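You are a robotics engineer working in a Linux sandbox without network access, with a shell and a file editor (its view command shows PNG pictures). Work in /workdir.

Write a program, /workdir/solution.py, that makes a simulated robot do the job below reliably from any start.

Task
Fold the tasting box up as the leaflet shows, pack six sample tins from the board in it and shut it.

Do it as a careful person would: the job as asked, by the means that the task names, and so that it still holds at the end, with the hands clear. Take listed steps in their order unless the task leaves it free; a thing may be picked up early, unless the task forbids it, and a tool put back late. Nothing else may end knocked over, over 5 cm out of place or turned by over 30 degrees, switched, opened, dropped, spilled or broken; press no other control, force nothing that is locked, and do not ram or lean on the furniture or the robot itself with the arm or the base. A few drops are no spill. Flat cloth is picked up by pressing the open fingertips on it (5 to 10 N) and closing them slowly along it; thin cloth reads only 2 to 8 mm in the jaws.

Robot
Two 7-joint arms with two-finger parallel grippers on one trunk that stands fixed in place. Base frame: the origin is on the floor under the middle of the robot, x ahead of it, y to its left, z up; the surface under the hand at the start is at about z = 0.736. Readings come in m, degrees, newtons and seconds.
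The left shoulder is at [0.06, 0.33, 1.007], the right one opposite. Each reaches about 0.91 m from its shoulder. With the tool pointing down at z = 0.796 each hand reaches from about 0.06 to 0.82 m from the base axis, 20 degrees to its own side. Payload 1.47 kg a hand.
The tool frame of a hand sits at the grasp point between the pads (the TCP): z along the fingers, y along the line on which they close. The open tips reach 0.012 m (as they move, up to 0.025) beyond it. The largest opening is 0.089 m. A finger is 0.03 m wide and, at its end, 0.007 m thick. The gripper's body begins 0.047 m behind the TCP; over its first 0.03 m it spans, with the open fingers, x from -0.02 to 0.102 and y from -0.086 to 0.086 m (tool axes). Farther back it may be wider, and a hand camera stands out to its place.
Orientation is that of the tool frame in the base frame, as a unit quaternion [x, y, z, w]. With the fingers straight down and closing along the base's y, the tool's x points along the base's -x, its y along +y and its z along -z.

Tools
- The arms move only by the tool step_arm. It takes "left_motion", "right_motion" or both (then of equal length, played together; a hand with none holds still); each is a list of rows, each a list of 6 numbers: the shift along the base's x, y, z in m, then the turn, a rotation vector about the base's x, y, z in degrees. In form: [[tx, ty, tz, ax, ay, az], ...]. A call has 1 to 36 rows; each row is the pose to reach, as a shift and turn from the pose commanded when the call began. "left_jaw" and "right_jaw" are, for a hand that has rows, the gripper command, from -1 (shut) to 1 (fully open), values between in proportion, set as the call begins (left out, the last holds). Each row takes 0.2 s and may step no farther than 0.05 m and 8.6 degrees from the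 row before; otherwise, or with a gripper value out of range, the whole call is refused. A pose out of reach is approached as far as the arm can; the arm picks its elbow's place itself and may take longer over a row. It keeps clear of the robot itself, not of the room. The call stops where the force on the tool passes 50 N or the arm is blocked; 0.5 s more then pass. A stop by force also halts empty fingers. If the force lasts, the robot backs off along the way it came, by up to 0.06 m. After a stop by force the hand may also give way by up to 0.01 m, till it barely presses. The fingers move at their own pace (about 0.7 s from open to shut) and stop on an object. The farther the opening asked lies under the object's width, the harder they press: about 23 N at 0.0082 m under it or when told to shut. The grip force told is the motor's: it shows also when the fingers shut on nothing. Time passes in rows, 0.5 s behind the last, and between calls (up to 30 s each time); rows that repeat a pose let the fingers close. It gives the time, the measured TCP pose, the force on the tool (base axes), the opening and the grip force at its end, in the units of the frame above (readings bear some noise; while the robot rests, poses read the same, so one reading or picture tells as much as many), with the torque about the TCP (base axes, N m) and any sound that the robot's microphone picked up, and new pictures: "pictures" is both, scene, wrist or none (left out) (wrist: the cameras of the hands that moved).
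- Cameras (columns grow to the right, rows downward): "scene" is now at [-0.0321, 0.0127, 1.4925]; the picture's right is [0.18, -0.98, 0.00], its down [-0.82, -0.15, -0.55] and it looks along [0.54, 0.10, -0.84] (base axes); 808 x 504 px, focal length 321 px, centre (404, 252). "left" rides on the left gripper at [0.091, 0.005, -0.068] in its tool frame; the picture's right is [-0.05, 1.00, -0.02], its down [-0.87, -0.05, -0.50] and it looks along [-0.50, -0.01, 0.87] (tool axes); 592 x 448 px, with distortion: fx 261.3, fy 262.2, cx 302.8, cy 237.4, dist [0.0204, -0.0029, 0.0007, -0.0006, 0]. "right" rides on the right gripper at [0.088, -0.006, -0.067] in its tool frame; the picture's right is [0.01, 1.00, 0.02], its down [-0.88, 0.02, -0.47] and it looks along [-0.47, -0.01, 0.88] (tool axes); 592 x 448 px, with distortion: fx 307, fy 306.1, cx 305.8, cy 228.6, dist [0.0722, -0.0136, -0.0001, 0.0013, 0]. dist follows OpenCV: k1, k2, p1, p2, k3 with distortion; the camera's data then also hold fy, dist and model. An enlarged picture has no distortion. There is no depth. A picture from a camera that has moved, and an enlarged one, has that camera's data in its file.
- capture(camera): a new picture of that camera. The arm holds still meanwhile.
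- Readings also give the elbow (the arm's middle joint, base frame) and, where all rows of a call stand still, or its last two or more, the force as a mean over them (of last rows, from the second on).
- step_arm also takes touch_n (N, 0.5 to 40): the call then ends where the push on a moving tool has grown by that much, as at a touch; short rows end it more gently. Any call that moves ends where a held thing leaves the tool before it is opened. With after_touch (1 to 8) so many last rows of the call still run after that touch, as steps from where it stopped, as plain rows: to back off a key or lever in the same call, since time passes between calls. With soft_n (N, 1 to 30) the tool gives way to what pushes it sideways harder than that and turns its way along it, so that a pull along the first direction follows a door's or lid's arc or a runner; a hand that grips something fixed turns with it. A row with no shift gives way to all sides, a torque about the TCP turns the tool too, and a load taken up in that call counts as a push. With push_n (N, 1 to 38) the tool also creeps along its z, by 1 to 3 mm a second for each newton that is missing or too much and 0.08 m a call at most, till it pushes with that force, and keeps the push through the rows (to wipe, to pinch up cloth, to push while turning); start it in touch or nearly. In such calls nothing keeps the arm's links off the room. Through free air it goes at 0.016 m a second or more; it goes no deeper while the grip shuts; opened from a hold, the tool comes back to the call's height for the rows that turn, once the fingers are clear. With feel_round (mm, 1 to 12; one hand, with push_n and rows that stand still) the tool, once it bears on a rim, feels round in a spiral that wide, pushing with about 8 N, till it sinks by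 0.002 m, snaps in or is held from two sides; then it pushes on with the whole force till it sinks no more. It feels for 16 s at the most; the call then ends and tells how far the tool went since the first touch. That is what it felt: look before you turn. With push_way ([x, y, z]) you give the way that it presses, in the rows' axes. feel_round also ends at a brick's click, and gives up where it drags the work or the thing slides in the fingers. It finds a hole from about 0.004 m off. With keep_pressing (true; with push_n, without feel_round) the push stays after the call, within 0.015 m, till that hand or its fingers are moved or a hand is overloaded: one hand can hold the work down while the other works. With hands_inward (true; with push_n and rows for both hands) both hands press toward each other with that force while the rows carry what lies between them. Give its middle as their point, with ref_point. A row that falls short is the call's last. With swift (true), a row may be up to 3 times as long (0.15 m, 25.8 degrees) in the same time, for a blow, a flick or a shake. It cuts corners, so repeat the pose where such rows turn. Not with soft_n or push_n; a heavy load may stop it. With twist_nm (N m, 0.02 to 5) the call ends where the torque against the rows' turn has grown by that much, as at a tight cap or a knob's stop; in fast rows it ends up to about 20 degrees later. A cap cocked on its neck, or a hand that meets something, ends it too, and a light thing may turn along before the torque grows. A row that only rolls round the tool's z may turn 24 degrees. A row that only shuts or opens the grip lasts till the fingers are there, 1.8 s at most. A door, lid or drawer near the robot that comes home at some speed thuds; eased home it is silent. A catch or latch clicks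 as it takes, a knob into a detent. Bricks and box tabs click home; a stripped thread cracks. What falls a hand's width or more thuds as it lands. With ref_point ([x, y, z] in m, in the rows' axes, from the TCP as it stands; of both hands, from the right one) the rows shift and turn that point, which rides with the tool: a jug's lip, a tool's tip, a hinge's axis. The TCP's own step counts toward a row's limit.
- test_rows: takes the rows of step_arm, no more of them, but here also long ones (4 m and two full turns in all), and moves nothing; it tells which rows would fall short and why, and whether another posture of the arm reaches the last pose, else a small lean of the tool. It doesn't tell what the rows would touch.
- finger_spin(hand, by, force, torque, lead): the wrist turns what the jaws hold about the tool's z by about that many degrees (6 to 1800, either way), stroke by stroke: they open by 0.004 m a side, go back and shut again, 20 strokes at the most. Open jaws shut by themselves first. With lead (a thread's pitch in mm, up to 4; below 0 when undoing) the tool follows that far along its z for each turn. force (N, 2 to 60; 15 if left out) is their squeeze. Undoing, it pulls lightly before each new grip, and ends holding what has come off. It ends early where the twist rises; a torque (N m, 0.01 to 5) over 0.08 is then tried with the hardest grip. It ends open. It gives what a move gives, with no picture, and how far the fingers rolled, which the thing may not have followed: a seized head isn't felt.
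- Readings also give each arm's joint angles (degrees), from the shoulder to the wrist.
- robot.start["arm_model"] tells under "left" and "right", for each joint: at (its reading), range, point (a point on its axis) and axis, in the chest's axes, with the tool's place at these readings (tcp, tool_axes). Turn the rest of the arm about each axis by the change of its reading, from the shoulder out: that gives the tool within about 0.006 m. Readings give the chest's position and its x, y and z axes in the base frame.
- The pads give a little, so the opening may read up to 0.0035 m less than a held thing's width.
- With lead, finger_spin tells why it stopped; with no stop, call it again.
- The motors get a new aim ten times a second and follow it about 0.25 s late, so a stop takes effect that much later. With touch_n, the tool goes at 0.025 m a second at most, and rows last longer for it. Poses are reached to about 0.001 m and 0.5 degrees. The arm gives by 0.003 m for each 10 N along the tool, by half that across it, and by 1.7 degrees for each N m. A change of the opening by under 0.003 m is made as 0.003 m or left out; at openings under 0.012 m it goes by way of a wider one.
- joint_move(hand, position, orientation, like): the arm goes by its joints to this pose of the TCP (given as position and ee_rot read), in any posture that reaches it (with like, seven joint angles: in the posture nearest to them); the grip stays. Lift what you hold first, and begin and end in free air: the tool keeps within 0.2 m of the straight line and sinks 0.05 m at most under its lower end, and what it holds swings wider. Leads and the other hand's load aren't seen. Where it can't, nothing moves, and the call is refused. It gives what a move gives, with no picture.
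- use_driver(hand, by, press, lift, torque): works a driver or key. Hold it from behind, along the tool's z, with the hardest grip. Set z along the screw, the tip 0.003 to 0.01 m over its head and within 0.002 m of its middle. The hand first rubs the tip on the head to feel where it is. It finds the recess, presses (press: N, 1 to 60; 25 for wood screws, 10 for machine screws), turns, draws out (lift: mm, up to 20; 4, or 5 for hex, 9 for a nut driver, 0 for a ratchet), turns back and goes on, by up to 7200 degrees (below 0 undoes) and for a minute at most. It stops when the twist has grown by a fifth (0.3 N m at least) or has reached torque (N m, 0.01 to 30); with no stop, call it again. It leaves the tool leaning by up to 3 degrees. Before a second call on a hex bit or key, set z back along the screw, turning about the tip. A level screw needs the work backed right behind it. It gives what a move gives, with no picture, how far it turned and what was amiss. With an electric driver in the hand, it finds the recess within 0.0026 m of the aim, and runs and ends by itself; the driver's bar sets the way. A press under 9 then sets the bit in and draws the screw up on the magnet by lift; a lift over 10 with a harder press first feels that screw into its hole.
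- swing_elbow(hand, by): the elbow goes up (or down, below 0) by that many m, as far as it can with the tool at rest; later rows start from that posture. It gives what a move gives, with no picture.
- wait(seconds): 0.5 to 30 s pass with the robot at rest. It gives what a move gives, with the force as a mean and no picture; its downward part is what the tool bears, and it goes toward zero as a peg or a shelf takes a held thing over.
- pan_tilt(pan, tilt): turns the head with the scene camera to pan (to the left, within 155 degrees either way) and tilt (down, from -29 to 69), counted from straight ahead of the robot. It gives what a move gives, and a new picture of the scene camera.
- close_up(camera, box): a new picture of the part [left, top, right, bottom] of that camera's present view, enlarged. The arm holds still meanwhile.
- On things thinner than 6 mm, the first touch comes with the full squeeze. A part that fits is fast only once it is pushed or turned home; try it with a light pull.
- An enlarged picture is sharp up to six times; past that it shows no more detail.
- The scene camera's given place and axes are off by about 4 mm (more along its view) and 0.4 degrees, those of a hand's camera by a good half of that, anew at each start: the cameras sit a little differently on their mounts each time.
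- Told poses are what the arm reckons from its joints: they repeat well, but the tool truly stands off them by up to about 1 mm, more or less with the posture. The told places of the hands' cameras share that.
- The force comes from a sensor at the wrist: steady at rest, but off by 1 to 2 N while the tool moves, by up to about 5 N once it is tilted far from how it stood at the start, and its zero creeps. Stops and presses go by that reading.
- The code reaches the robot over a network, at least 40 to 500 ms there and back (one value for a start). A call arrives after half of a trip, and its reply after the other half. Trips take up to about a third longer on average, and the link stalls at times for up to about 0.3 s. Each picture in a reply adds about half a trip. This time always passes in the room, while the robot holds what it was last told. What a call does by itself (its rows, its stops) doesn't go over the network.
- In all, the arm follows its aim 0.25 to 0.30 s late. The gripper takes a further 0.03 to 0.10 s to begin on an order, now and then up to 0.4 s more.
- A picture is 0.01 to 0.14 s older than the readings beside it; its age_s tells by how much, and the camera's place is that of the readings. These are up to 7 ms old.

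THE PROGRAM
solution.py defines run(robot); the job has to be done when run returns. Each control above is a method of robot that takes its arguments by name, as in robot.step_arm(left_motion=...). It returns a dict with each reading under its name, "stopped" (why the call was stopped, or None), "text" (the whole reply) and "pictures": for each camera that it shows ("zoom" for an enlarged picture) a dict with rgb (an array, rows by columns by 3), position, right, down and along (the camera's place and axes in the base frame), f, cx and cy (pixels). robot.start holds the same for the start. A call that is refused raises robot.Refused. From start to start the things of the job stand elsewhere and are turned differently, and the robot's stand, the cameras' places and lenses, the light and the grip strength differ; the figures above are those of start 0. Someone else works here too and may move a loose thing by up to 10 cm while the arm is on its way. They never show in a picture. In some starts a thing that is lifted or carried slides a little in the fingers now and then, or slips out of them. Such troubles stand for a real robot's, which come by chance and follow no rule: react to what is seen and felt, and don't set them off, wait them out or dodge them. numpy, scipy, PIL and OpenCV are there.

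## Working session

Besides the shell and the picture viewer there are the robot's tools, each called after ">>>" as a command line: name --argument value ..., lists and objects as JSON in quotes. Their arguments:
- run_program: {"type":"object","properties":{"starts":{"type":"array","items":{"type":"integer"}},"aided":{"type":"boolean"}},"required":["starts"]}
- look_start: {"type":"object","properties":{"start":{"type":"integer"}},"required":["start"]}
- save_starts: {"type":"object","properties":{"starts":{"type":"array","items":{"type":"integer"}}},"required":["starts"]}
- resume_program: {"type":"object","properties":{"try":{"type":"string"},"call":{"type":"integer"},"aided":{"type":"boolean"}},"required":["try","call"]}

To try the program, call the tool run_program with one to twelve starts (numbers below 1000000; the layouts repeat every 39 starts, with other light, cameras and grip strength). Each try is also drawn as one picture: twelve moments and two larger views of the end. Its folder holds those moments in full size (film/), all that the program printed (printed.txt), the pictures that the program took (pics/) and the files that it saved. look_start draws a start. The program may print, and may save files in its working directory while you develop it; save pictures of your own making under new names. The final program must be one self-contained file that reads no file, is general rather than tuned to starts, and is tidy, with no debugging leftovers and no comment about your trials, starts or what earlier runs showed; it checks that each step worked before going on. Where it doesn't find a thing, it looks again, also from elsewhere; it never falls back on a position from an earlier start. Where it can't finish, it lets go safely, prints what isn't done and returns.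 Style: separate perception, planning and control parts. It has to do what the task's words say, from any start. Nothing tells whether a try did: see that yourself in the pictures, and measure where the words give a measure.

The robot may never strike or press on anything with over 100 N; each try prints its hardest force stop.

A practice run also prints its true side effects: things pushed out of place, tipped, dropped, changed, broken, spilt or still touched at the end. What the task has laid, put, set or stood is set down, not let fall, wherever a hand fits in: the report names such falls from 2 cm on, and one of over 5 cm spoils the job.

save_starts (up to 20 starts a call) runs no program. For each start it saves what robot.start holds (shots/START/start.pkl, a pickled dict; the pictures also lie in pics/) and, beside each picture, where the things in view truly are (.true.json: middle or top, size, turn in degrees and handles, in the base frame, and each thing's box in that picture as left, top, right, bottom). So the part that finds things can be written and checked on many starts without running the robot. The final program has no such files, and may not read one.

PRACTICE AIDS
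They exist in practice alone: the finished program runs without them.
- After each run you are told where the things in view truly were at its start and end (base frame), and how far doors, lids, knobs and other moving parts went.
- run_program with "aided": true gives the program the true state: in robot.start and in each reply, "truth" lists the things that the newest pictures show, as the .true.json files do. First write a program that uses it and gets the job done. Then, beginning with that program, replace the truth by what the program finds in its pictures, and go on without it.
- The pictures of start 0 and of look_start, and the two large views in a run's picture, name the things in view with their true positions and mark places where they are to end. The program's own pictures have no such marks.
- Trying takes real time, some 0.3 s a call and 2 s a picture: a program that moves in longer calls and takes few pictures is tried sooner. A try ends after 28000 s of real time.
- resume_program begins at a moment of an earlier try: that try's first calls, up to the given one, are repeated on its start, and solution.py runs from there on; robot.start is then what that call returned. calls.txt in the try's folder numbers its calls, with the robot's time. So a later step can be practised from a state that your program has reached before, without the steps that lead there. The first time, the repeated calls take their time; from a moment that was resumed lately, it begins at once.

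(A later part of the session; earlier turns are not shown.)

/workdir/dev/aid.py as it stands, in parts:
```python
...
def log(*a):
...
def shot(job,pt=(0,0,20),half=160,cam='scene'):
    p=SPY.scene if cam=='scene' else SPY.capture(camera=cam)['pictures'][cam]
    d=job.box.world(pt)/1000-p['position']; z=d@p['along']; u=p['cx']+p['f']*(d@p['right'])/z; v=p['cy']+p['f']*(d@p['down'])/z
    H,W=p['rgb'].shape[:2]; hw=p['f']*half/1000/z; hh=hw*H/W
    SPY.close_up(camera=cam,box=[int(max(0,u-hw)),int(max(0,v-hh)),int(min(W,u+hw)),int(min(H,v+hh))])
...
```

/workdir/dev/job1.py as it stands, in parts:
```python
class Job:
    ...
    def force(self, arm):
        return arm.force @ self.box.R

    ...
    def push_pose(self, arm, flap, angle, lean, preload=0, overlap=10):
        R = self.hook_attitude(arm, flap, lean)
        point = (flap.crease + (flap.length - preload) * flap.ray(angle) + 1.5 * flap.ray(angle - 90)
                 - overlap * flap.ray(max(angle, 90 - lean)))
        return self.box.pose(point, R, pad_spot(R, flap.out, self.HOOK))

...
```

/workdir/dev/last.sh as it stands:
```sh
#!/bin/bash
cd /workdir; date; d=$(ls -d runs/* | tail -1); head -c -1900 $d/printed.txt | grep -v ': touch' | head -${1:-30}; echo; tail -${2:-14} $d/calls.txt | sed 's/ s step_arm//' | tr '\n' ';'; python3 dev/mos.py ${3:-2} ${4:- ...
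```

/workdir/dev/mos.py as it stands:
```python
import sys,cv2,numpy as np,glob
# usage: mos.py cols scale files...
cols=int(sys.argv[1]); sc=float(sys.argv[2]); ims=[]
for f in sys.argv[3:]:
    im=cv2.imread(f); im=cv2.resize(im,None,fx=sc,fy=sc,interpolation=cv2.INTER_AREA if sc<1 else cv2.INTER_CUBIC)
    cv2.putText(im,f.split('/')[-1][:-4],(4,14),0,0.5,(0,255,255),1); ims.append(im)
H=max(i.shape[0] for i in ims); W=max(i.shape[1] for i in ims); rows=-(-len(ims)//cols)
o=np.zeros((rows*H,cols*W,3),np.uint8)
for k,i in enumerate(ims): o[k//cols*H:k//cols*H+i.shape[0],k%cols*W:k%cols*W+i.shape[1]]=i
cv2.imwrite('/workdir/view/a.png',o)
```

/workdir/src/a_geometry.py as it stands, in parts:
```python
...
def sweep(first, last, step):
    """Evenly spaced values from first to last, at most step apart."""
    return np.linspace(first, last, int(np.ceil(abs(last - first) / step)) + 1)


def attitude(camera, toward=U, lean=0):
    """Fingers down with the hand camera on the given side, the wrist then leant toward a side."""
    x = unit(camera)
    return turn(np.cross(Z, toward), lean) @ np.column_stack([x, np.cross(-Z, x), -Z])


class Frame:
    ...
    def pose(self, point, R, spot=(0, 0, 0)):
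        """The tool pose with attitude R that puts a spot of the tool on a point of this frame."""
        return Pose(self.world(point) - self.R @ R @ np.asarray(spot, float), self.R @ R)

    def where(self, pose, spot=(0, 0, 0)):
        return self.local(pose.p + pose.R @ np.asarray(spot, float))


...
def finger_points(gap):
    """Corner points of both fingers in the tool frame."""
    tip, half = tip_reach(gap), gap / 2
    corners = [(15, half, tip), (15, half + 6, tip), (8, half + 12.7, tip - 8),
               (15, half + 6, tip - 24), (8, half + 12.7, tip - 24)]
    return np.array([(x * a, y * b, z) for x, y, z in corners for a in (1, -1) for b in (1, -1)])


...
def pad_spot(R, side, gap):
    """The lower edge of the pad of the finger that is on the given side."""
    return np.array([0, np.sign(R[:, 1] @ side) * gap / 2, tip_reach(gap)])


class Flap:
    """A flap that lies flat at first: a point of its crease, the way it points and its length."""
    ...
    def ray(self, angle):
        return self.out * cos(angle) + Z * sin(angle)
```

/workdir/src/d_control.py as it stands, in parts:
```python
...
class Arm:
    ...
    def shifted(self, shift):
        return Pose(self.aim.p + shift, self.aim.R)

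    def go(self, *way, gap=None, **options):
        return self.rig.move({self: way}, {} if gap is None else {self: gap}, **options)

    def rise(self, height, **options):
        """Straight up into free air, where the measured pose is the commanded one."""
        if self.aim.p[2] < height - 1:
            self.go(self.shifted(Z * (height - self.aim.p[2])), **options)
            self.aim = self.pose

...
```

>>> resume_program --try "028_start17" --call 49 --aided true

```text
start 17: the program ran to its end; ended at 146 s after 22 calls; force stops 1, the hardest at 50 N; side effects: taster front is still touched; taster inner is still touched; picture: runs/029_start17/film.png
truly, at the start (base frame, m): tasting box middle [0.501, 0.084, 0.74], turned -85.0 degrees; sample tin middle [0.51, -0.141, 0.759], turned -31.0 degrees; tasting box inside top [0.503, 0.084, 0.741], turned -85.0 degrees; sample tin middle [0.615, -0.201, 0.759], turned 136.0 degrees; sample tin middle [0.614, -0.107, 0.759], turned -89.0 degrees; sample tin middle [0.449, -0.199, 0.759], turned 122.0 degrees; sample tin middle [0.524, -0.21, 0.759], turned -144.0 degrees; sample tin middle [0.454, -0.116, 0.759], turned 71.0 degrees; tasting box front wall middle [0.408, 0.075, 0.74], turned to -0.0 degrees (shut 90.0, open 0.0); board middle [0.527, -0.163, 0.744], turned -84.0 degrees; tasting box wall top middle [0.381, 0.073, 0.74], turned to -0.0 degrees (shut 90.0, open 0.0); tasting box left front ear middle [0.397, 0.185, 0.74], turned to -0.0 degrees (shut 90.0, open 0.0); tasting box left side middle [0.492, 0.194, 0.74], turned to 0.0 degrees (shut 90.0, open 0.0); tasting box inner wall middle [0.354, 0.071, 0.74], turned to 0.0 degrees (shut 90.0, open 0.0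); tasting box back wall middle [0.594, 0.092, 0.74], turned to -0.0 degrees (shut 90.0, open 0.0); tasting box right front ear middle [0.416, -0.035, 0.74], turned to -0.0 degrees (shut 90.0, open 0.0)
truly, at the end (base frame, m): tasting box middle [0.515, 0.085, 0.74], turned -86.0 degrees; sample tin middle [0.51, -0.141, 0.759], turned -31.0 degrees; tasting box inside top [0.517, 0.085, 0.742], turned -86.0 degrees; sample tin middle [0.615, -0.201, 0.759], turned 136.0 degrees; sample tin middle [0.614, -0.107, 0.759], turned -89.0 degrees; sample tin middle [0.449, -0.199, 0.759], turned 122.0 degrees; sample tin middle [0.524, -0.21, 0.759], turned -144.0 degrees; sample tin middle [0.454, -0.116, 0.759], turned 71.0 degrees; tasting box wall top middle [0.43, 0.079, 0.786], turned to 76.2 degrees (shut 90.0, open 0.0); tasting box front wall middle [0.437, 0.079, 0.762], turned to 65.7 degrees (shut 90.0, open 0.0); tasting box inner wall middle [0.456, 0.081, 0.79], turned to 32.1 degrees (shut 90.0, open 0.0); tasting box left front ear middle [0.444, 0.139, 0.765], turned to 86.9 degrees (shut 90.0, open 0.0); tasting box right front ear middle [0.452, 0.022, 0.765], turned to 86.9 degrees (shut 90.0, open 0.0); tasting box right side middle [0.521, -0.003, 0.764], turned to 87.1 degrees (shut 90.0, open 0.0); tasting box right back ear middle [0.588, 0.029, 0.765], turned to 83.8 degrees (shut 90.0, open 0.0); tasting box left side middle [0.509, 0.172, 0.764], turned to 87.1 degrees (shut 90.0, open 0.0)
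truly, parts that move: tasting box front wall turns from 90 (shut) to 0 (open) degrees: -0 at the start, -0 to 89.8 on the way, 65.7 at the end; tasting box wall top turns from 90 (shut) to 0 (open) degrees: -0 at the start, -0 to 76.2 on the way, 76.2 at the end; tasting box left front ear turns from 90 (shut) to 0 (open) degrees: -0 at the start, -36.2 to 155.5 on the way, 86.9 at the end; tasting box left side turns from 90 (shut) to 0 (open) degrees: 0 at the start, 0 to 91.8 on the way, 87.1 at the end; tasting box inner wall turns from 90 (shut) to 0 (open) degrees: 0 at the start, 0 to 32.1 on the way, 32.1 at the end; tasting box back wall turns from 90 (shut) to 0 (open) degrees: -0 at the start, -0 to -0 on the way, -0 at the end; tasting box right front ear turns from 90 (shut) to 0 (open) degrees: -0 at the start, -34.6 to 154.9 on the way, 86.9 at the end; tasting box right side turns from 90 (shut) to 0 (open) degrees: 90.5 at the start, 79.3 to 91.4 on the way, 87.1 at the end
117 seat [-176.6  -46.7    1.4] [-1.1  0.7  6.1]  Ls=92 Rbe=84 Rs=91 Lbe=84 Rfe=82 Lfe=83 box(0.505, 0.084, -85.0, 0)
121 lift [-152.8  -45.7   37.6] [-12.1   1.6   6.5]  in=25 top=19 box(0.508, 0.084, -85.0, 0)
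  > left hand out of reach, approached as far as the arm can: row 17 (row 17: the arm would meet the other arm; short by 0.011 m and 2.0 degrees)
126 up [-2.   0.3  0.3]  Rs=87 Rfe=84 fw=44 in=21 top=16
128 rest  Rfe=82 fw=13 in=8 top=5
  > stopped in row 11 (left hand): the force on the tool passed its limit at 50 N (the readings are from after the stop); the commanded pose is now the measured one
134 up [-1.6 -0.1  1.5]  Rs=85 Rfe=89 Lfe=89 fw=84 in=18 top=14 box(0.524, 0.085, -85.0, 0)
136 90 [-7.3  1.8 12.8] [-40.3  14.6  58.2]  Rfe=90 fw=90
137 42 [-6.6  0.9 11.4] [-38.3  13.7  46.5]  Rfe=88 fw=82 in=28 top=29 box(0.523, 0.083, -87.0, 0)
138 32 [-9.2  2.3 15.5] [-38.8  14.   38.5]  Rfe=88 Lfe=88 fw=75 top=44
140 22 [-15.4   3.7  21.8] [-40.5  13.7  29. ]  Rfe=86 Lfe=87 fw=68 top=60
141 14 [-10.6   1.6  16.4] [-40.9  13.4  19.6]  fw=64 top=73 box(0.525, 0.082, -88.0, 0)
142 free  Ls=86 fw=68 in=26
143 gap 39.2 [ 0.7 -0.1 10.6]  Rs=86 fw=66 in=29 top=76 box(0.525, 0.083, -88.0, 0)
145 gap 37.2 [ 2.  -0.8  9.5]  Ls=87 in=31 box(0.522, 0.084, -87.0, 0)
146 gap 36.4 [ 2.3 -0.1  9.1]  Rs=87 in=32 box(0.515, 0.085, -86.0, 0)
```

```bash
cd /workdir && dev/last.sh 20 24 2 0.8
```

```text
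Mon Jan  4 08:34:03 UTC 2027

48 108.3;49 111.3;50 111.4 s capture;51 112.5;52 114.2;53 115.6;54 116.8;55 120.8;56 126.2;57 128.0;58 130.9;59 133.8;60 135.8;61 135.9 s close_up;62 137.2;63 138.3;64 140.1;65 141.1;66 141.2 s close_up;67 142.4;68 143.3;69 144.9;70 145.9;71 145.9 s close_up;
```

View /workdir/view/a.png

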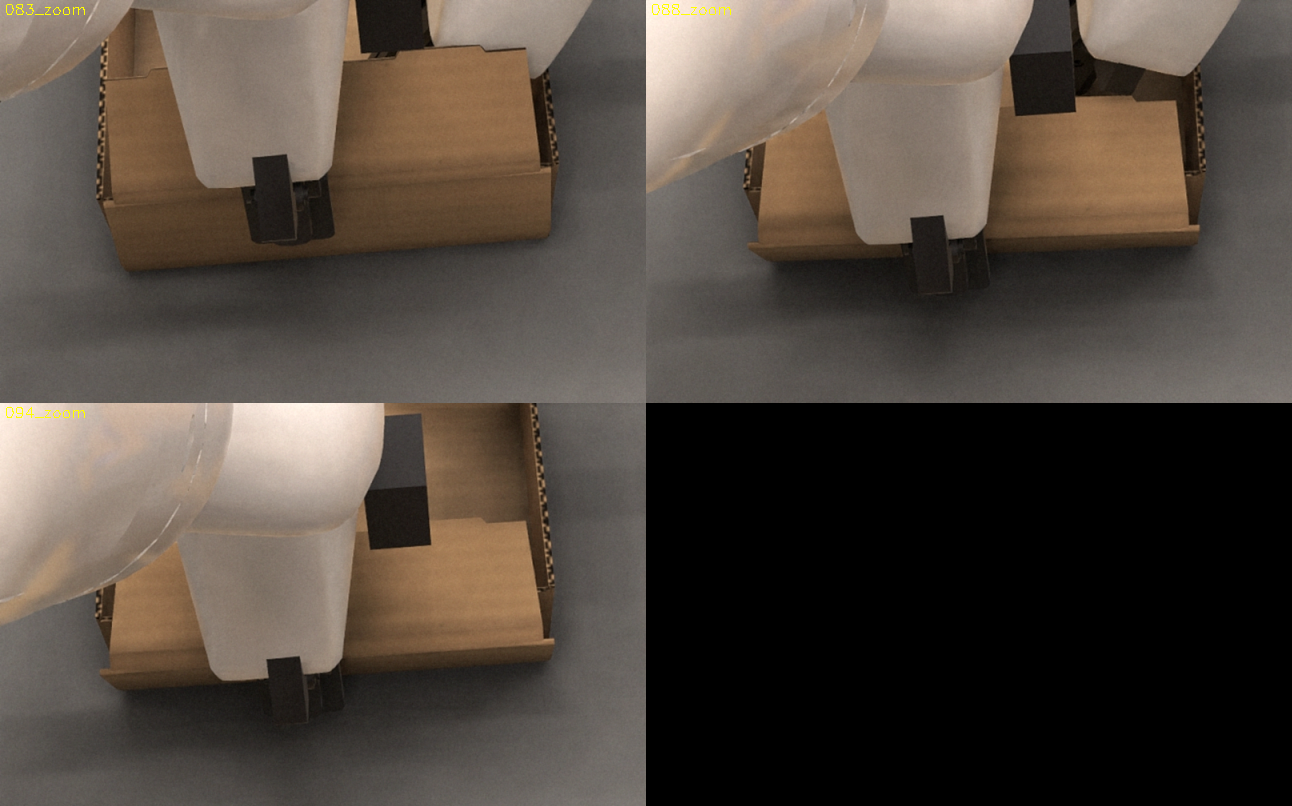

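```bash
cd /workdir && ls && cat src/a_geometry.py
```

```text
__pycache__
dev
pics
runs
shots
solution.py
src
start0
view
"""Fold the tasting box, pack six sample tins in it and shut it.

Lengths are in mm and angles in degrees. The box frame has its origin on the table under the
middle of the box's floor, U toward the lid, V to the left of U and Z up.
"""
from collections import namedtuple

import cv2
import numpy as np
from scipy import ndimage, optimize
from scipy.spatial.transform import Rotation

# ======================================================================================
# Geometry
# ======================================================================================

U, V, Z = np.eye(3)
Pose = namedtuple("Pose", "p R")


class Failure(Exception):
    """A step of the job did not work."""


def sin(angle):
    return np.sin(np.radians(angle))


def cos(angle):
    return np.cos(np.radians(angle))


def bearing(vector):
    return np.degrees(np.arctan2(vector[1], vector[0]))


def wrap(angle):
    return (angle + 180) % 360 - 180


def unit(vector):
    return np.asarray(vector, float) / np.linalg.norm(vector)


def turn(axis, angle):
    return Rotation.from_rotvec(unit(axis) * angle, degrees=True).as_matrix()


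def turn_between(R0, R1):
    return Rotation.from_matrix(R1 @ R0.T).as_rotvec(degrees=True)


def sweep(first, last, step):
    """Evenly spaced values from first to last, at most step apart."""
    return np.linspace(first, last, int(np.ceil(abs(last - first) / step)) + 1)


def attitude(camera, toward=U, lean=0):
    """Fingers down with the hand camera on the given side, the wrist then leant toward a side."""
    x = unit(camera)
    return turn(np.cross(Z, toward), lean) @ np.column_stack([x, np.cross(-Z, x), -Z])


class Frame:
    """An upright frame on the table."""

    def __init__(self, origin, yaw):
        self.origin, self.yaw, self.R = np.array(origin, float), yaw, turn(Z, yaw)

    def world(self, points):
        return self.origin + np.asarray(points, float) @ self.R.T

    def local(self, points):
        return (np.asarray(points, float) - self.origin) @ self.R

    def pose(self, point, R, spot=(0, 0, 0)):
        """The tool pose with attitude R that puts a spot of the tool on a point of this frame."""
        return Pose(self.world(point) - self.R @ R @ np.asarray(spot, float), self.R @ R)

    def where(self, pose, spot=(0, 0, 0)):
        return self.local(pose.p + pose.R @ np.asarray(spot, float))


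OPEN = 89.0


def tip_reach(gap):
    """How far the fingertips stand beyond the tool centre point at this opening."""
    return np.sqrt(55 ** 2 - (gap / 2 - 9) ** 2) - 30


def finger_points(gap):
    """Corner points of both fingers in the tool frame."""
    tip, half = tip_reach(gap), gap / 2
    corners = [(15, half, tip), (15, half + 6, tip), (8, half + 12.7, tip - 8),
               (15, half + 6, tip - 24), (8, half + 12.7, tip - 24)]
    return np.array([(x * a, y * b, z) for x, y, z in corners for a in (1, -1) for b in (1, -1)])


def lowest_spot(R, gap):
    points = finger_points(gap)
    height = (points @ R.T)[:, 2]
    return points[height < height.min() + 0.3].mean(0)


def pad_spot(R, side, gap):
    """The lower edge of the pad of the finger that is on the given side."""
    return np.array([0, np.sign(R[:, 1] @ side) * gap / 2, tip_reach(gap)])


class Flap:
    """A flap that lies flat at first: a point of its crease, the way it points and its length."""

    def __init__(self, name, u, v, out, length):
        self.name, self.crease, self.out, self.length = name, np.array([u, v, 1.5]), out, length

    def ray(self, angle):
        return self.out * cos(angle) + Z * sin(angle)
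```

```bash
cd /workdir && cat src/d_control.py dev/job1.py dev/aid.py dev/t1.py dev/t2.py dev/mk.sh dev/last.sh
```

```text
# ======================================================================================
# Control: the arms
# ======================================================================================

class Arm:
    """One arm's readings and the pose it was last sent to."""

    def __init__(self, rig, name, side):
        self.rig, self.name, self.side = rig, name, side
        self.shoulder = np.array([60, 330 * side, 1007.0])
        self.aim = self.pose

    def _read(self, key):
        return np.array(self.rig.state[f"{self.name}_{key}"], float)

    @property
    def pose(self):
        return Pose(self._read("position") * 1000, Rotation.from_quat(self._read("ee_rot")).as_matrix())

    @property
    def force(self):
        return self._read("ft_force")

    @property
    def gap(self):
        return float(self._read("finger_gap")) * 1000

    @property
    def roll(self):
        """The last joint's angle, counted like a turn about the vertical."""
        return self._read("joint angles")[6] * self.side

    def wrist(self, pose):
        return pose.p - 247 * pose.R[:, 2] - self.shoulder

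    def shifted(self, shift):
        return Pose(self.aim.p + shift, self.aim.R)

    def go(self, *way, gap=None, **options):
        return self.rig.move({self: way}, {} if gap is None else {self: gap}, **options)

    def rise(self, height, **options):
        """Straight up into free air, where the measured pose is the commanded one."""
        if self.aim.p[2] < height - 1:
            self.go(self.shifted(Z * (height - self.aim.p[2])), **options)
            self.aim = self.pose

    def swing(self, goal):
        """Poses to the goal that turn the hand the way round which its last joint allows."""
        def split(R):
            axis = np.cross(-Z, R[:, 2])
            size = np.linalg.norm(axis)
            tilt = axis / max(size, 1e-9) * np.arctan2(size, -R[2, 2])
            return tilt, bearing(Rotation.from_rotvec(-tilt).apply(R[:, 0]))

        (tilt0, yaw0), (tilt1, yaw1) = split(self.aim.R), split(goal.R)
        roll = self.roll - (bearing(self.wrist(goal)) - bearing(self.wrist(self.aim)))
        change = wrap(yaw1 - yaw0 + roll) - roll
        return [Pose(self.aim.p + (goal.p - self.aim.p) * k,
                     Rotation.from_rotvec(tilt0 + (tilt1 - tilt0) * k).as_matrix()
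                     @ turn(Z, yaw0 + change * k) @ attitude(U))
                for k in np.linspace(0, 1, int(abs(change) / 20) + 2)[1:]]

    def travel(self, goal, height, gap=None):
        """Up to a safe height, and across to above the goal."""
        self.rise(height)
        above = Pose(np.array([*goal.p[:2], max(height, goal.p[2])]), goal.R)
        if self.go(*self.swing(above), gap=gap, step=60, angle=21, swift=True)["stopped"]:
            raise Failure(f"the {self.name} hand met something on its way")


class Rig:
    """Both arms: turns ways through poses into rows."""

    ROWS = 36

    def __init__(self, robot):
        self.robot, self.state = robot, robot.start
        self.left, self.right = Arm(self, "left", 1), Arm(self, "right", -1)
        self.arms = (self.left, self.right)

    def other(self, arm):
        return self.right if arm is self.left else self.left

    def wait(self, seconds):
        self.state = self.robot.wait(seconds=seconds)

    def _rows(self, ways, step, angle):
        rows, last = {arm: [] for arm in ways}, [arm.aim for arm in ways]
        for poses in zip(*ways.values()):
            legs = [(b.p - a.p, turn_between(a.R, b.R)) for a, b in zip(last, poses)]
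            size = max(max(np.linalg.norm(d) / step, np.linalg.norm(w) / angle) for d, w in legs)
            for k in np.linspace(0, 1, max(1, int(np.ceil(size - 1e-6))) + 1)[1:]:
                for arm, a, (d, w) in zip(ways, last, legs):
                    rows[arm].append(Pose(a.p + d * k, Rotation.from_rotvec(w * k, degrees=True).as_matrix() @ a.R))
            last = poses
        return rows

    def move(self, ways, gaps=None, step=40, angle=8, **options):
        """Move the given arms together, each through its list of poses."""
        rows = self._rows(ways, step, angle)
        jaws = {f"{arm.name}_jaw": float(np.clip(gap / OPEN * 2 - 1, -1, 1)) for arm, gap in (gaps or {}).items()}
        for first in range(0, len(next(iter(rows.values()))), self.ROWS):
            part = {arm: poses[first:first + self.ROWS] for arm, poses in rows.items()}
            motions = {f"{arm.name}_motion": [[*((q.p - arm.aim.p) / 1000).tolist(),
                                               *turn_between(arm.aim.R, q.R).tolist()] for q in poses]
                       for arm, poses in part.items()}
            self.state = self.robot.step_arm(**motions, **jaws, **options)
            jaws = {}
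            for arm, poses in part.items():
                arm.aim = arm.pose if self.state["stopped"] else poses[-1]
            if self.state["stopped"]:
                break
        return self.state


class Job:
    HOOK = 34

    def __init__(self, robot):
        self.rig = Rig(robot)
        self.left, self.right = self.rig.arms
        self.box = None

    def force(self, arm):
        return arm.force @ self.box.R

    def approach(self, arm, goal, gap, clear=105):
        arm.travel(goal, self.box.origin[2] + clear, gap)
        near = [Pose(goal.p + Z * z, goal.R) for z in (14, 4, 0)]
        if arm.go(*near, step=30)["stopped"]:
            raise Failure(f"the {arm.name} hand met something")

    def hold(self, arm, u, v, force=26):
        R = attitude(arm.side * V, arm.side * V, 25)
        self.approach(arm, self.box.pose((u, v, 3), R, lowest_spot(R, 0)), 0)
        arm.go(*[arm.aim] * 5, push_n=force, soft_n=1, keep_pressing=True, push_way=[0, 0, -1])
        arm.aim = arm.pose
        log('hold', self.box.where(arm.pose, lowest_spot(R, 0)), self.force(arm))
        self.locate()

    def lift_edge(self, arm, flap, top=45, preload=7):
        box, R = self.box, self.hook_attitude(arm, flap, 8)
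        spot = pad_spot(R, flap.out, self.HOOK)
        outside = flap.crease + flap.out * (flap.length + 5)
        self.approach(arm, box.pose(outside + 4 * Z, R, spot), self.HOOK)
        arm.aim = arm.pose
        zero = self.force(arm)
        arm.go(box.pose(outside - 3.5 * Z, R, spot), step=3)
        level = box.where(arm.pose, spot)[2] + 0.2 - 1.5
        log('seat', box.where(arm.pose, spot), self.force(arm) - zero)

        def at(angle, depth):
            return box.pose(flap.crease + (flap.length - depth) * flap.ray(angle) + level * flap.ray(angle + 90), R, spot)

        arm.go(at(0, -5), *[at(0, d) for d in sweep(-1, preload, 3)], *[at(a, preload) for a in sweep(0, top, 5)])
        log('lift', box.where(arm.pose, spot), self.force(arm) - zero)
        return (self.force(arm) - zero) @ flap.out > 2

    def hook_attitude(self, arm, flap, lean):
        camera = U if abs(flap.out @ V) > 0.5 else arm.side * V
        return attitude(camera, flap.out, lean)

    def push_pose(self, arm, flap, angle, lean, preload=0, overlap=10):
        R = self.hook_attitude(arm, flap, lean)
        point = (flap.crease + (flap.length - preload) * flap.ray(angle) + 1.5 * flap.ray(angle - 90)
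                 - overlap * flap.ray(max(angle, 90 - lean)))
        return self.box.pose(point, R, pad_spot(R, flap.out, self.HOOK))

    def catch_way(self, arm, flap, last, lean=8):
        """From a lifted edge: let it sink, get the pad behind it and push it on to an angle."""
        at = lambda *a, **k: self.push_pose(arm, flap, *a, **k)
        way = [at(45, 10, -14), at(24, 16, -12), at(12, 16, -10), at(12, 16, -5), at(13, 16, 0), at(14, 16, 3)]
        return way + [at(a, np.interp(a, [15, 50], [16, lean]), np.interp(a, [50, 90], [4, 0])) for a in sweep(19, last, 8)]

    def crease(self, arm, flap, peak, dwell):
        if not self.lift_edge(arm, flap):
            raise Failure('slip')
        self.locate()
        arm.go(*self.catch_way(arm, flap, peak))
        log('peak', self.force(arm))
        self.rig.wait(dwell)
        log('dwell', self.force(arm))
        arm.go(*[self.push_pose(arm, flap, a, 8, np.interp(a, [70, 110], [-14, 0])) for a in sweep(peak - 15, 70, 18)])
        log('rest', self.force(arm))
        self.locate()

    def fold_ears(self, arm, peak=163):
        out = arm.side * V
        R, spot, height = attitude(U, out, 10), np.array([0, 0, tip_reach(0)]), 26
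        fingers = (finger_points(0) - spot) @ R.T

        def at(end, angle, radius=42, rise=0):
            ray, normal = (end * U * cos(a) - out * sin(a) for a in (angle, angle + 90))
            crease = 65.5 * end * U + 87.5 * out + (height + rise) * Z
            return self.box.pose(crease + radius * ray - normal * (1.5 + (fingers @ normal).max()), R, spot)

        for end in (1, -1):
            self.approach(arm, at(end, -48), 0, clear=90)
            arm.go(*[at(end, a) for a in sweep(-30, peak, 13)], *[at(end, peak)] * 5)
            log('ear', self.force(arm))
            arm.go(*[at(end, a) for a in sweep(peak - 18, 76, 20)], at(end, 76, rise=40))
            log('rest')
        wall = lambda v, z: self.box.pose(v * out + z * Z, R, spot)
        reach = (fingers @ -out).max()
        arm.go(wall(115, 66), wall(115, 60), wall(115, 34), *[wall(v + reach, 34) for v in (100, 94, 90, 86, 86, 86, 100)])
        log('nudged')
        self.locate()

    def roll_front(self):
        arm, v = self.left, -46
        if not self.lift_edge(arm, Flap('inner wall', -119.5, v, -U, 52.5), top=52, preload=8):
            raise Failure('slip')
        self.locate()
        flap = Flap('front wall', -69, v, -U, 101.5)
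        at = lambda *a: self.push_pose(arm, flap, *a)
        arm.go(at(22, 10, -4), at(16, 18, -16), at(6.5, 18, -14), at(6.5, 18, -6), at(6.5, 18, 0), at(7, 18, 3),
               *[at(a, np.interp(a, [20, 70], [18, 0]), 4) for a in sweep(9, 75, 6)])
        log('up', self.force(arm))
        arm.go(*[at(a, 0, 2) for a in sweep(65, 25, 12)], at(25, 0, -25))
        log('rest')
        self.locate()
        self.roll_in()

    def roll_in(self):
        arm, v, gap = self.left, 15, 36
        flap = Flap('front wall', -69, v, -U, 48.3)
        R = attitude(V)
        spot = pad_spot(R, U, gap)
        fingers = (finger_points(gap) - spot) @ R.T
        fingers = fingers[fingers[:, 0] > -1]

        def at(wall, bend):
            normal = flap.ray(wall + bend + 90)
            top = flap.crease + flap.length * flap.ray(wall) + 6.3 * flap.ray(wall + bend / 2)
            along = np.interp(wall + bend, [90, 180], [28, 23])
            return self.box.pose(top + along * flap.ray(wall + bend) - normal * ((fingers @ normal).max() - 1), R, spot)

        point = lambda u, z: self.box.pose((u, v, z), R, spot)
        arm.go(arm.shifted(Z * 45), point(-200, 85), point(-200, 22), at(8, 12), gap=gap, step=25)
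        arm.go(*[at(a, np.interp(a, [20, 60], [15, 35])) for a in sweep(15, 90, 7)])
        log('up', self.force(arm))
        arm.go(*[at(90, a) for a in sweep(42, 90, 8)])
        log('90', self.force(arm), self.box.where(arm.pose, spot)); shot(self, (-50, 0, 30), 130)
        for z in (42, 32, 22, 14):
            arm.go(point(-39, z), step=4)
            log(z, self.force(arm), self.box.where(arm.pose, spot))
        shot(self, (-50, 0, 30), 130)
        self.right.rise(self.box.origin[2] + 105)
        log('free')
        for g in (24, 14, 0):
            arm.go(point(-39 - (gap - g) / 2, 13), arm.aim if 0 else point(-39 - (gap - g) / 2, 13), gap=g)
            log('gap', arm.gap, self.force(arm))
        shot(self, (-50, 0, 30), 130)

# ---------------- dev only
np.set_printoptions(suppress=True,precision=1,linewidth=170)
SHORT={'left side':'Ls','right side':'Rs','left front ear':'Lfe','right front ear':'Rfe','left back ear':'Lbe','right back ear':'Rbe','front wall':'fw','wall top':'top','inner wall':'in','back wall':'bw','lid':'lid','left lid wing':'Lw','right lid wing':'Rw'}
class Spy:
    def __init__(s,robot):
        s._r=robot; s.truth={}; s.shown={}; s.tins=[]; s.clock=0; s.Refused=robot.Refused; s.n=0
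        s.start=robot.start if 'left_position' in robot.start else robot.wait(seconds=0.5)
        s._take(s.start); globals()['SPY']=s
    def _take(s,r):
        s.clock=r.get('clock',s.clock)
        T=r.get('truth') or []
        for t in T: s.truth[t['name'].replace('tasting box ','')]=t
        if any(t['name']=='sample tin' for t in T): s.tins=[t for t in T if t['name']=='sample tin']
        return r
    def __getattr__(s,name):
        f=getattr(s._r,name)
        def g(**k):
            r=s._take(f(**k)); s.n+=1
            if name in('step_arm','wait'):
                extra=[l for l in r['text'].split('\n') if not l.startswith(('left_','right_','clock','chest','head','left joints','right joints','stops so far'))]
                if extra: print('  >',' | '.join(extra)[:170])
            return r
        return g
def log(*a):
    ch=''
    for n,t in SPY.truth.items():
        if 'now' in t and abs(t['now']-SPY.shown.get(n,0))>0.7: SPY.shown[n]=t['now']; ch+=' %s=%.0f'%(SHORT.get(n,n),t['now'])
    t=SPY.truth.get('tasting box')
    if t:
        b=(t['centre'][0],t['centre'][1],t['yaw'],t['tilt'])
        if b!=SPY.shown.get('box'): SPY.shown['box']=b; ch+=' box%s'%(b,)
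    print('%.0f'%SPY.clock,*[round(x,1) if isinstance(x,float) else x for x in a],ch)
def shot(job,pt=(0,0,20),half=160,cam='scene'):
    p=SPY.scene if cam=='scene' else SPY.capture(camera=cam)['pictures'][cam]
    d=job.box.world(pt)/1000-p['position']; z=d@p['along']; u=p['cx']+p['f']*(d@p['right'])/z; v=p['cy']+p['f']*(d@p['down'])/z
    H,W=p['rgb'].shape[:2]; hw=p['f']*half/1000/z; hh=hw*H/W
    SPY.close_up(camera=cam,box=[int(max(0,u-hw)),int(max(0,v-hh)),int(min(W,u+hw)),int(min(H,v+hh))])
def true_locate(job):
    t=SPY.truth['tasting box']
    if job.box is None: job.z0=t['foot_top_z'][0]*1000
    job.box=Frame([t['centre'][0]*1000,t['centre'][1]*1000,job.z0],t['yaw']+90)
def aided_job(robot):
    spy=Spy(robot); spy.scene=spy.capture(camera='scene')['pictures']['scene']; Job.locate=true_locate
    job=Job(spy); job.locate(); return job
def run(robot):
    j=aided_job(robot); L,R=j.left,j.right
    side=lambda a:Flap('side',0,86.5*a.side,a.side*V,48.2)
    L.travel(j.box.pose((0,150,120),attitude(U)),j.z0+120)
    j.hold(R,0,-45); j.crease(L,side(L),164,5)
    L.rise(j.z0+105); j.hold(L,0,45); j.crease(R,side(R),164,5)
    j.fold_ear(R,1); j.fold_ear(R,-1)
    j.hold(R,25,-45); j.fold_ear(L,1); j.fold_ear(L,-1); shot(j)
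    j.roll_front()
def run(robot):
    j=aided_job(robot); L,R=j.left,j.right
    j.roll_front()
#!/bin/bash
cd /workdir; cat src/a_geometry.py src/d_control.py dev/job1.py dev/aid.py dev/$1.py > solution.py; python3 -m py_compile solution.py; date
#!/bin/bash
cd /workdir; date; d=$(ls -d runs/* | tail -1); head -c -1900 $d/printed.txt | grep -v ': touch' | head -${1:-30}; echo; tail -${2:-14} $d/calls.txt | sed 's/ s step_arm//' | tr '\n' ';'; python3 dev/mos.py ${3:-2} ${4:-0.8} $d/pics/*zoom.png
```

```bash
cd /workdir && python3 - <<'E'
s=open('dev/job1.py').read()
i=s.index("        flap = Flap('front wall', -69, v, -U, 101.5)")
s=s[:i]+'''        at = lambda v, *a: self.push_pose(arm, Flap('front wall', -69, v, -U, 98), *a)
        arm.go(at(v, 22, 10, -7), at(v, 16, 18, -19), at(10, 7, 18, -17), at(10, 7, 18, -6), at(10, 7, 18, 0), at(10, 7.5, 18, 3),
               *[at(10, a, np.interp(a, [20, 70], [18, 0]), 4) for a in sweep(9, 104, 6)])
        log('up', self.force(arm))
        arm.go(*[at(10, a, 0, 3) for a in sweep(92, 45, 12)], at(10, 45, 0, -18))
        log('rest')
        self.locate()
        self.roll_in()

    def roll_in(self):
        arm, v, gap = self.left, 10, 36
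        flap = Flap('front wall', -69, v, -U, 48.3)
        R = attitude(V)
        spot = pad_spot(R, U, gap)
        fingers = (finger_points(gap) - spot) @ R.T
        fingers = fingers[fingers[:, 0] > -1]

        def at(wall, bend):
            normal = flap.ray(max(wall + bend, 90) + 90)
            edge = flap.crease + flap.length * flap.ray(wall) + 6.3 * flap.ray(wall + bend / 2) + 45 * flap.ray(wall + bend)
            overlap = np.interp(wall + bend, [90, 180], [17, 22])
            return self.box.pose(edge - overlap * flap.ray(max(wall + bend, 90)) - normal * ((fingers @ normal).max() - 1), R, spot)

        point = lambda u, z: self.box.pose((u, v, z), R, spot)
        arm.go(arm.shifted(Z * 35), point(-175, 108), at(25, 20), gap=gap, step=25)
        arm.go(*[at(a, np.interp(a, [40, 60], [22, 35])) for a in sweep(30, 90, 7)])
        log('up', self.force(arm))
        arm.go(*[at(90, a) for a in sweep(42, 90, 8)])
        log('90', self.force(arm), self.box.where(arm.pose, spot)); shot(self, (-50, 0, 30), 130)
        for z in (42, 32, 22, 14):
            arm.go(point(-39, z), step=4)
            log(z, self.force(arm), self.box.where(arm.pose, spot))
        shot(self, (-50, 0, 30), 130)
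        self.right.rise(self.box.origin[2] + 105)
        log('free')
        for g in (24, 14, 0):
            arm.go(point(-39 - (gap - g) / 2, 13), arm.aim if 0 else point(-39 - (gap - g) / 2, 13), gap=g)
            log('gap', arm.gap, self.force(arm))
        shot(self, (-50, 0, 30), 130)
'''
open('dev/job1.py','w').write(s)
E
dev/mk.sh t2
```

```text
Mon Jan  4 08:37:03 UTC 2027
```

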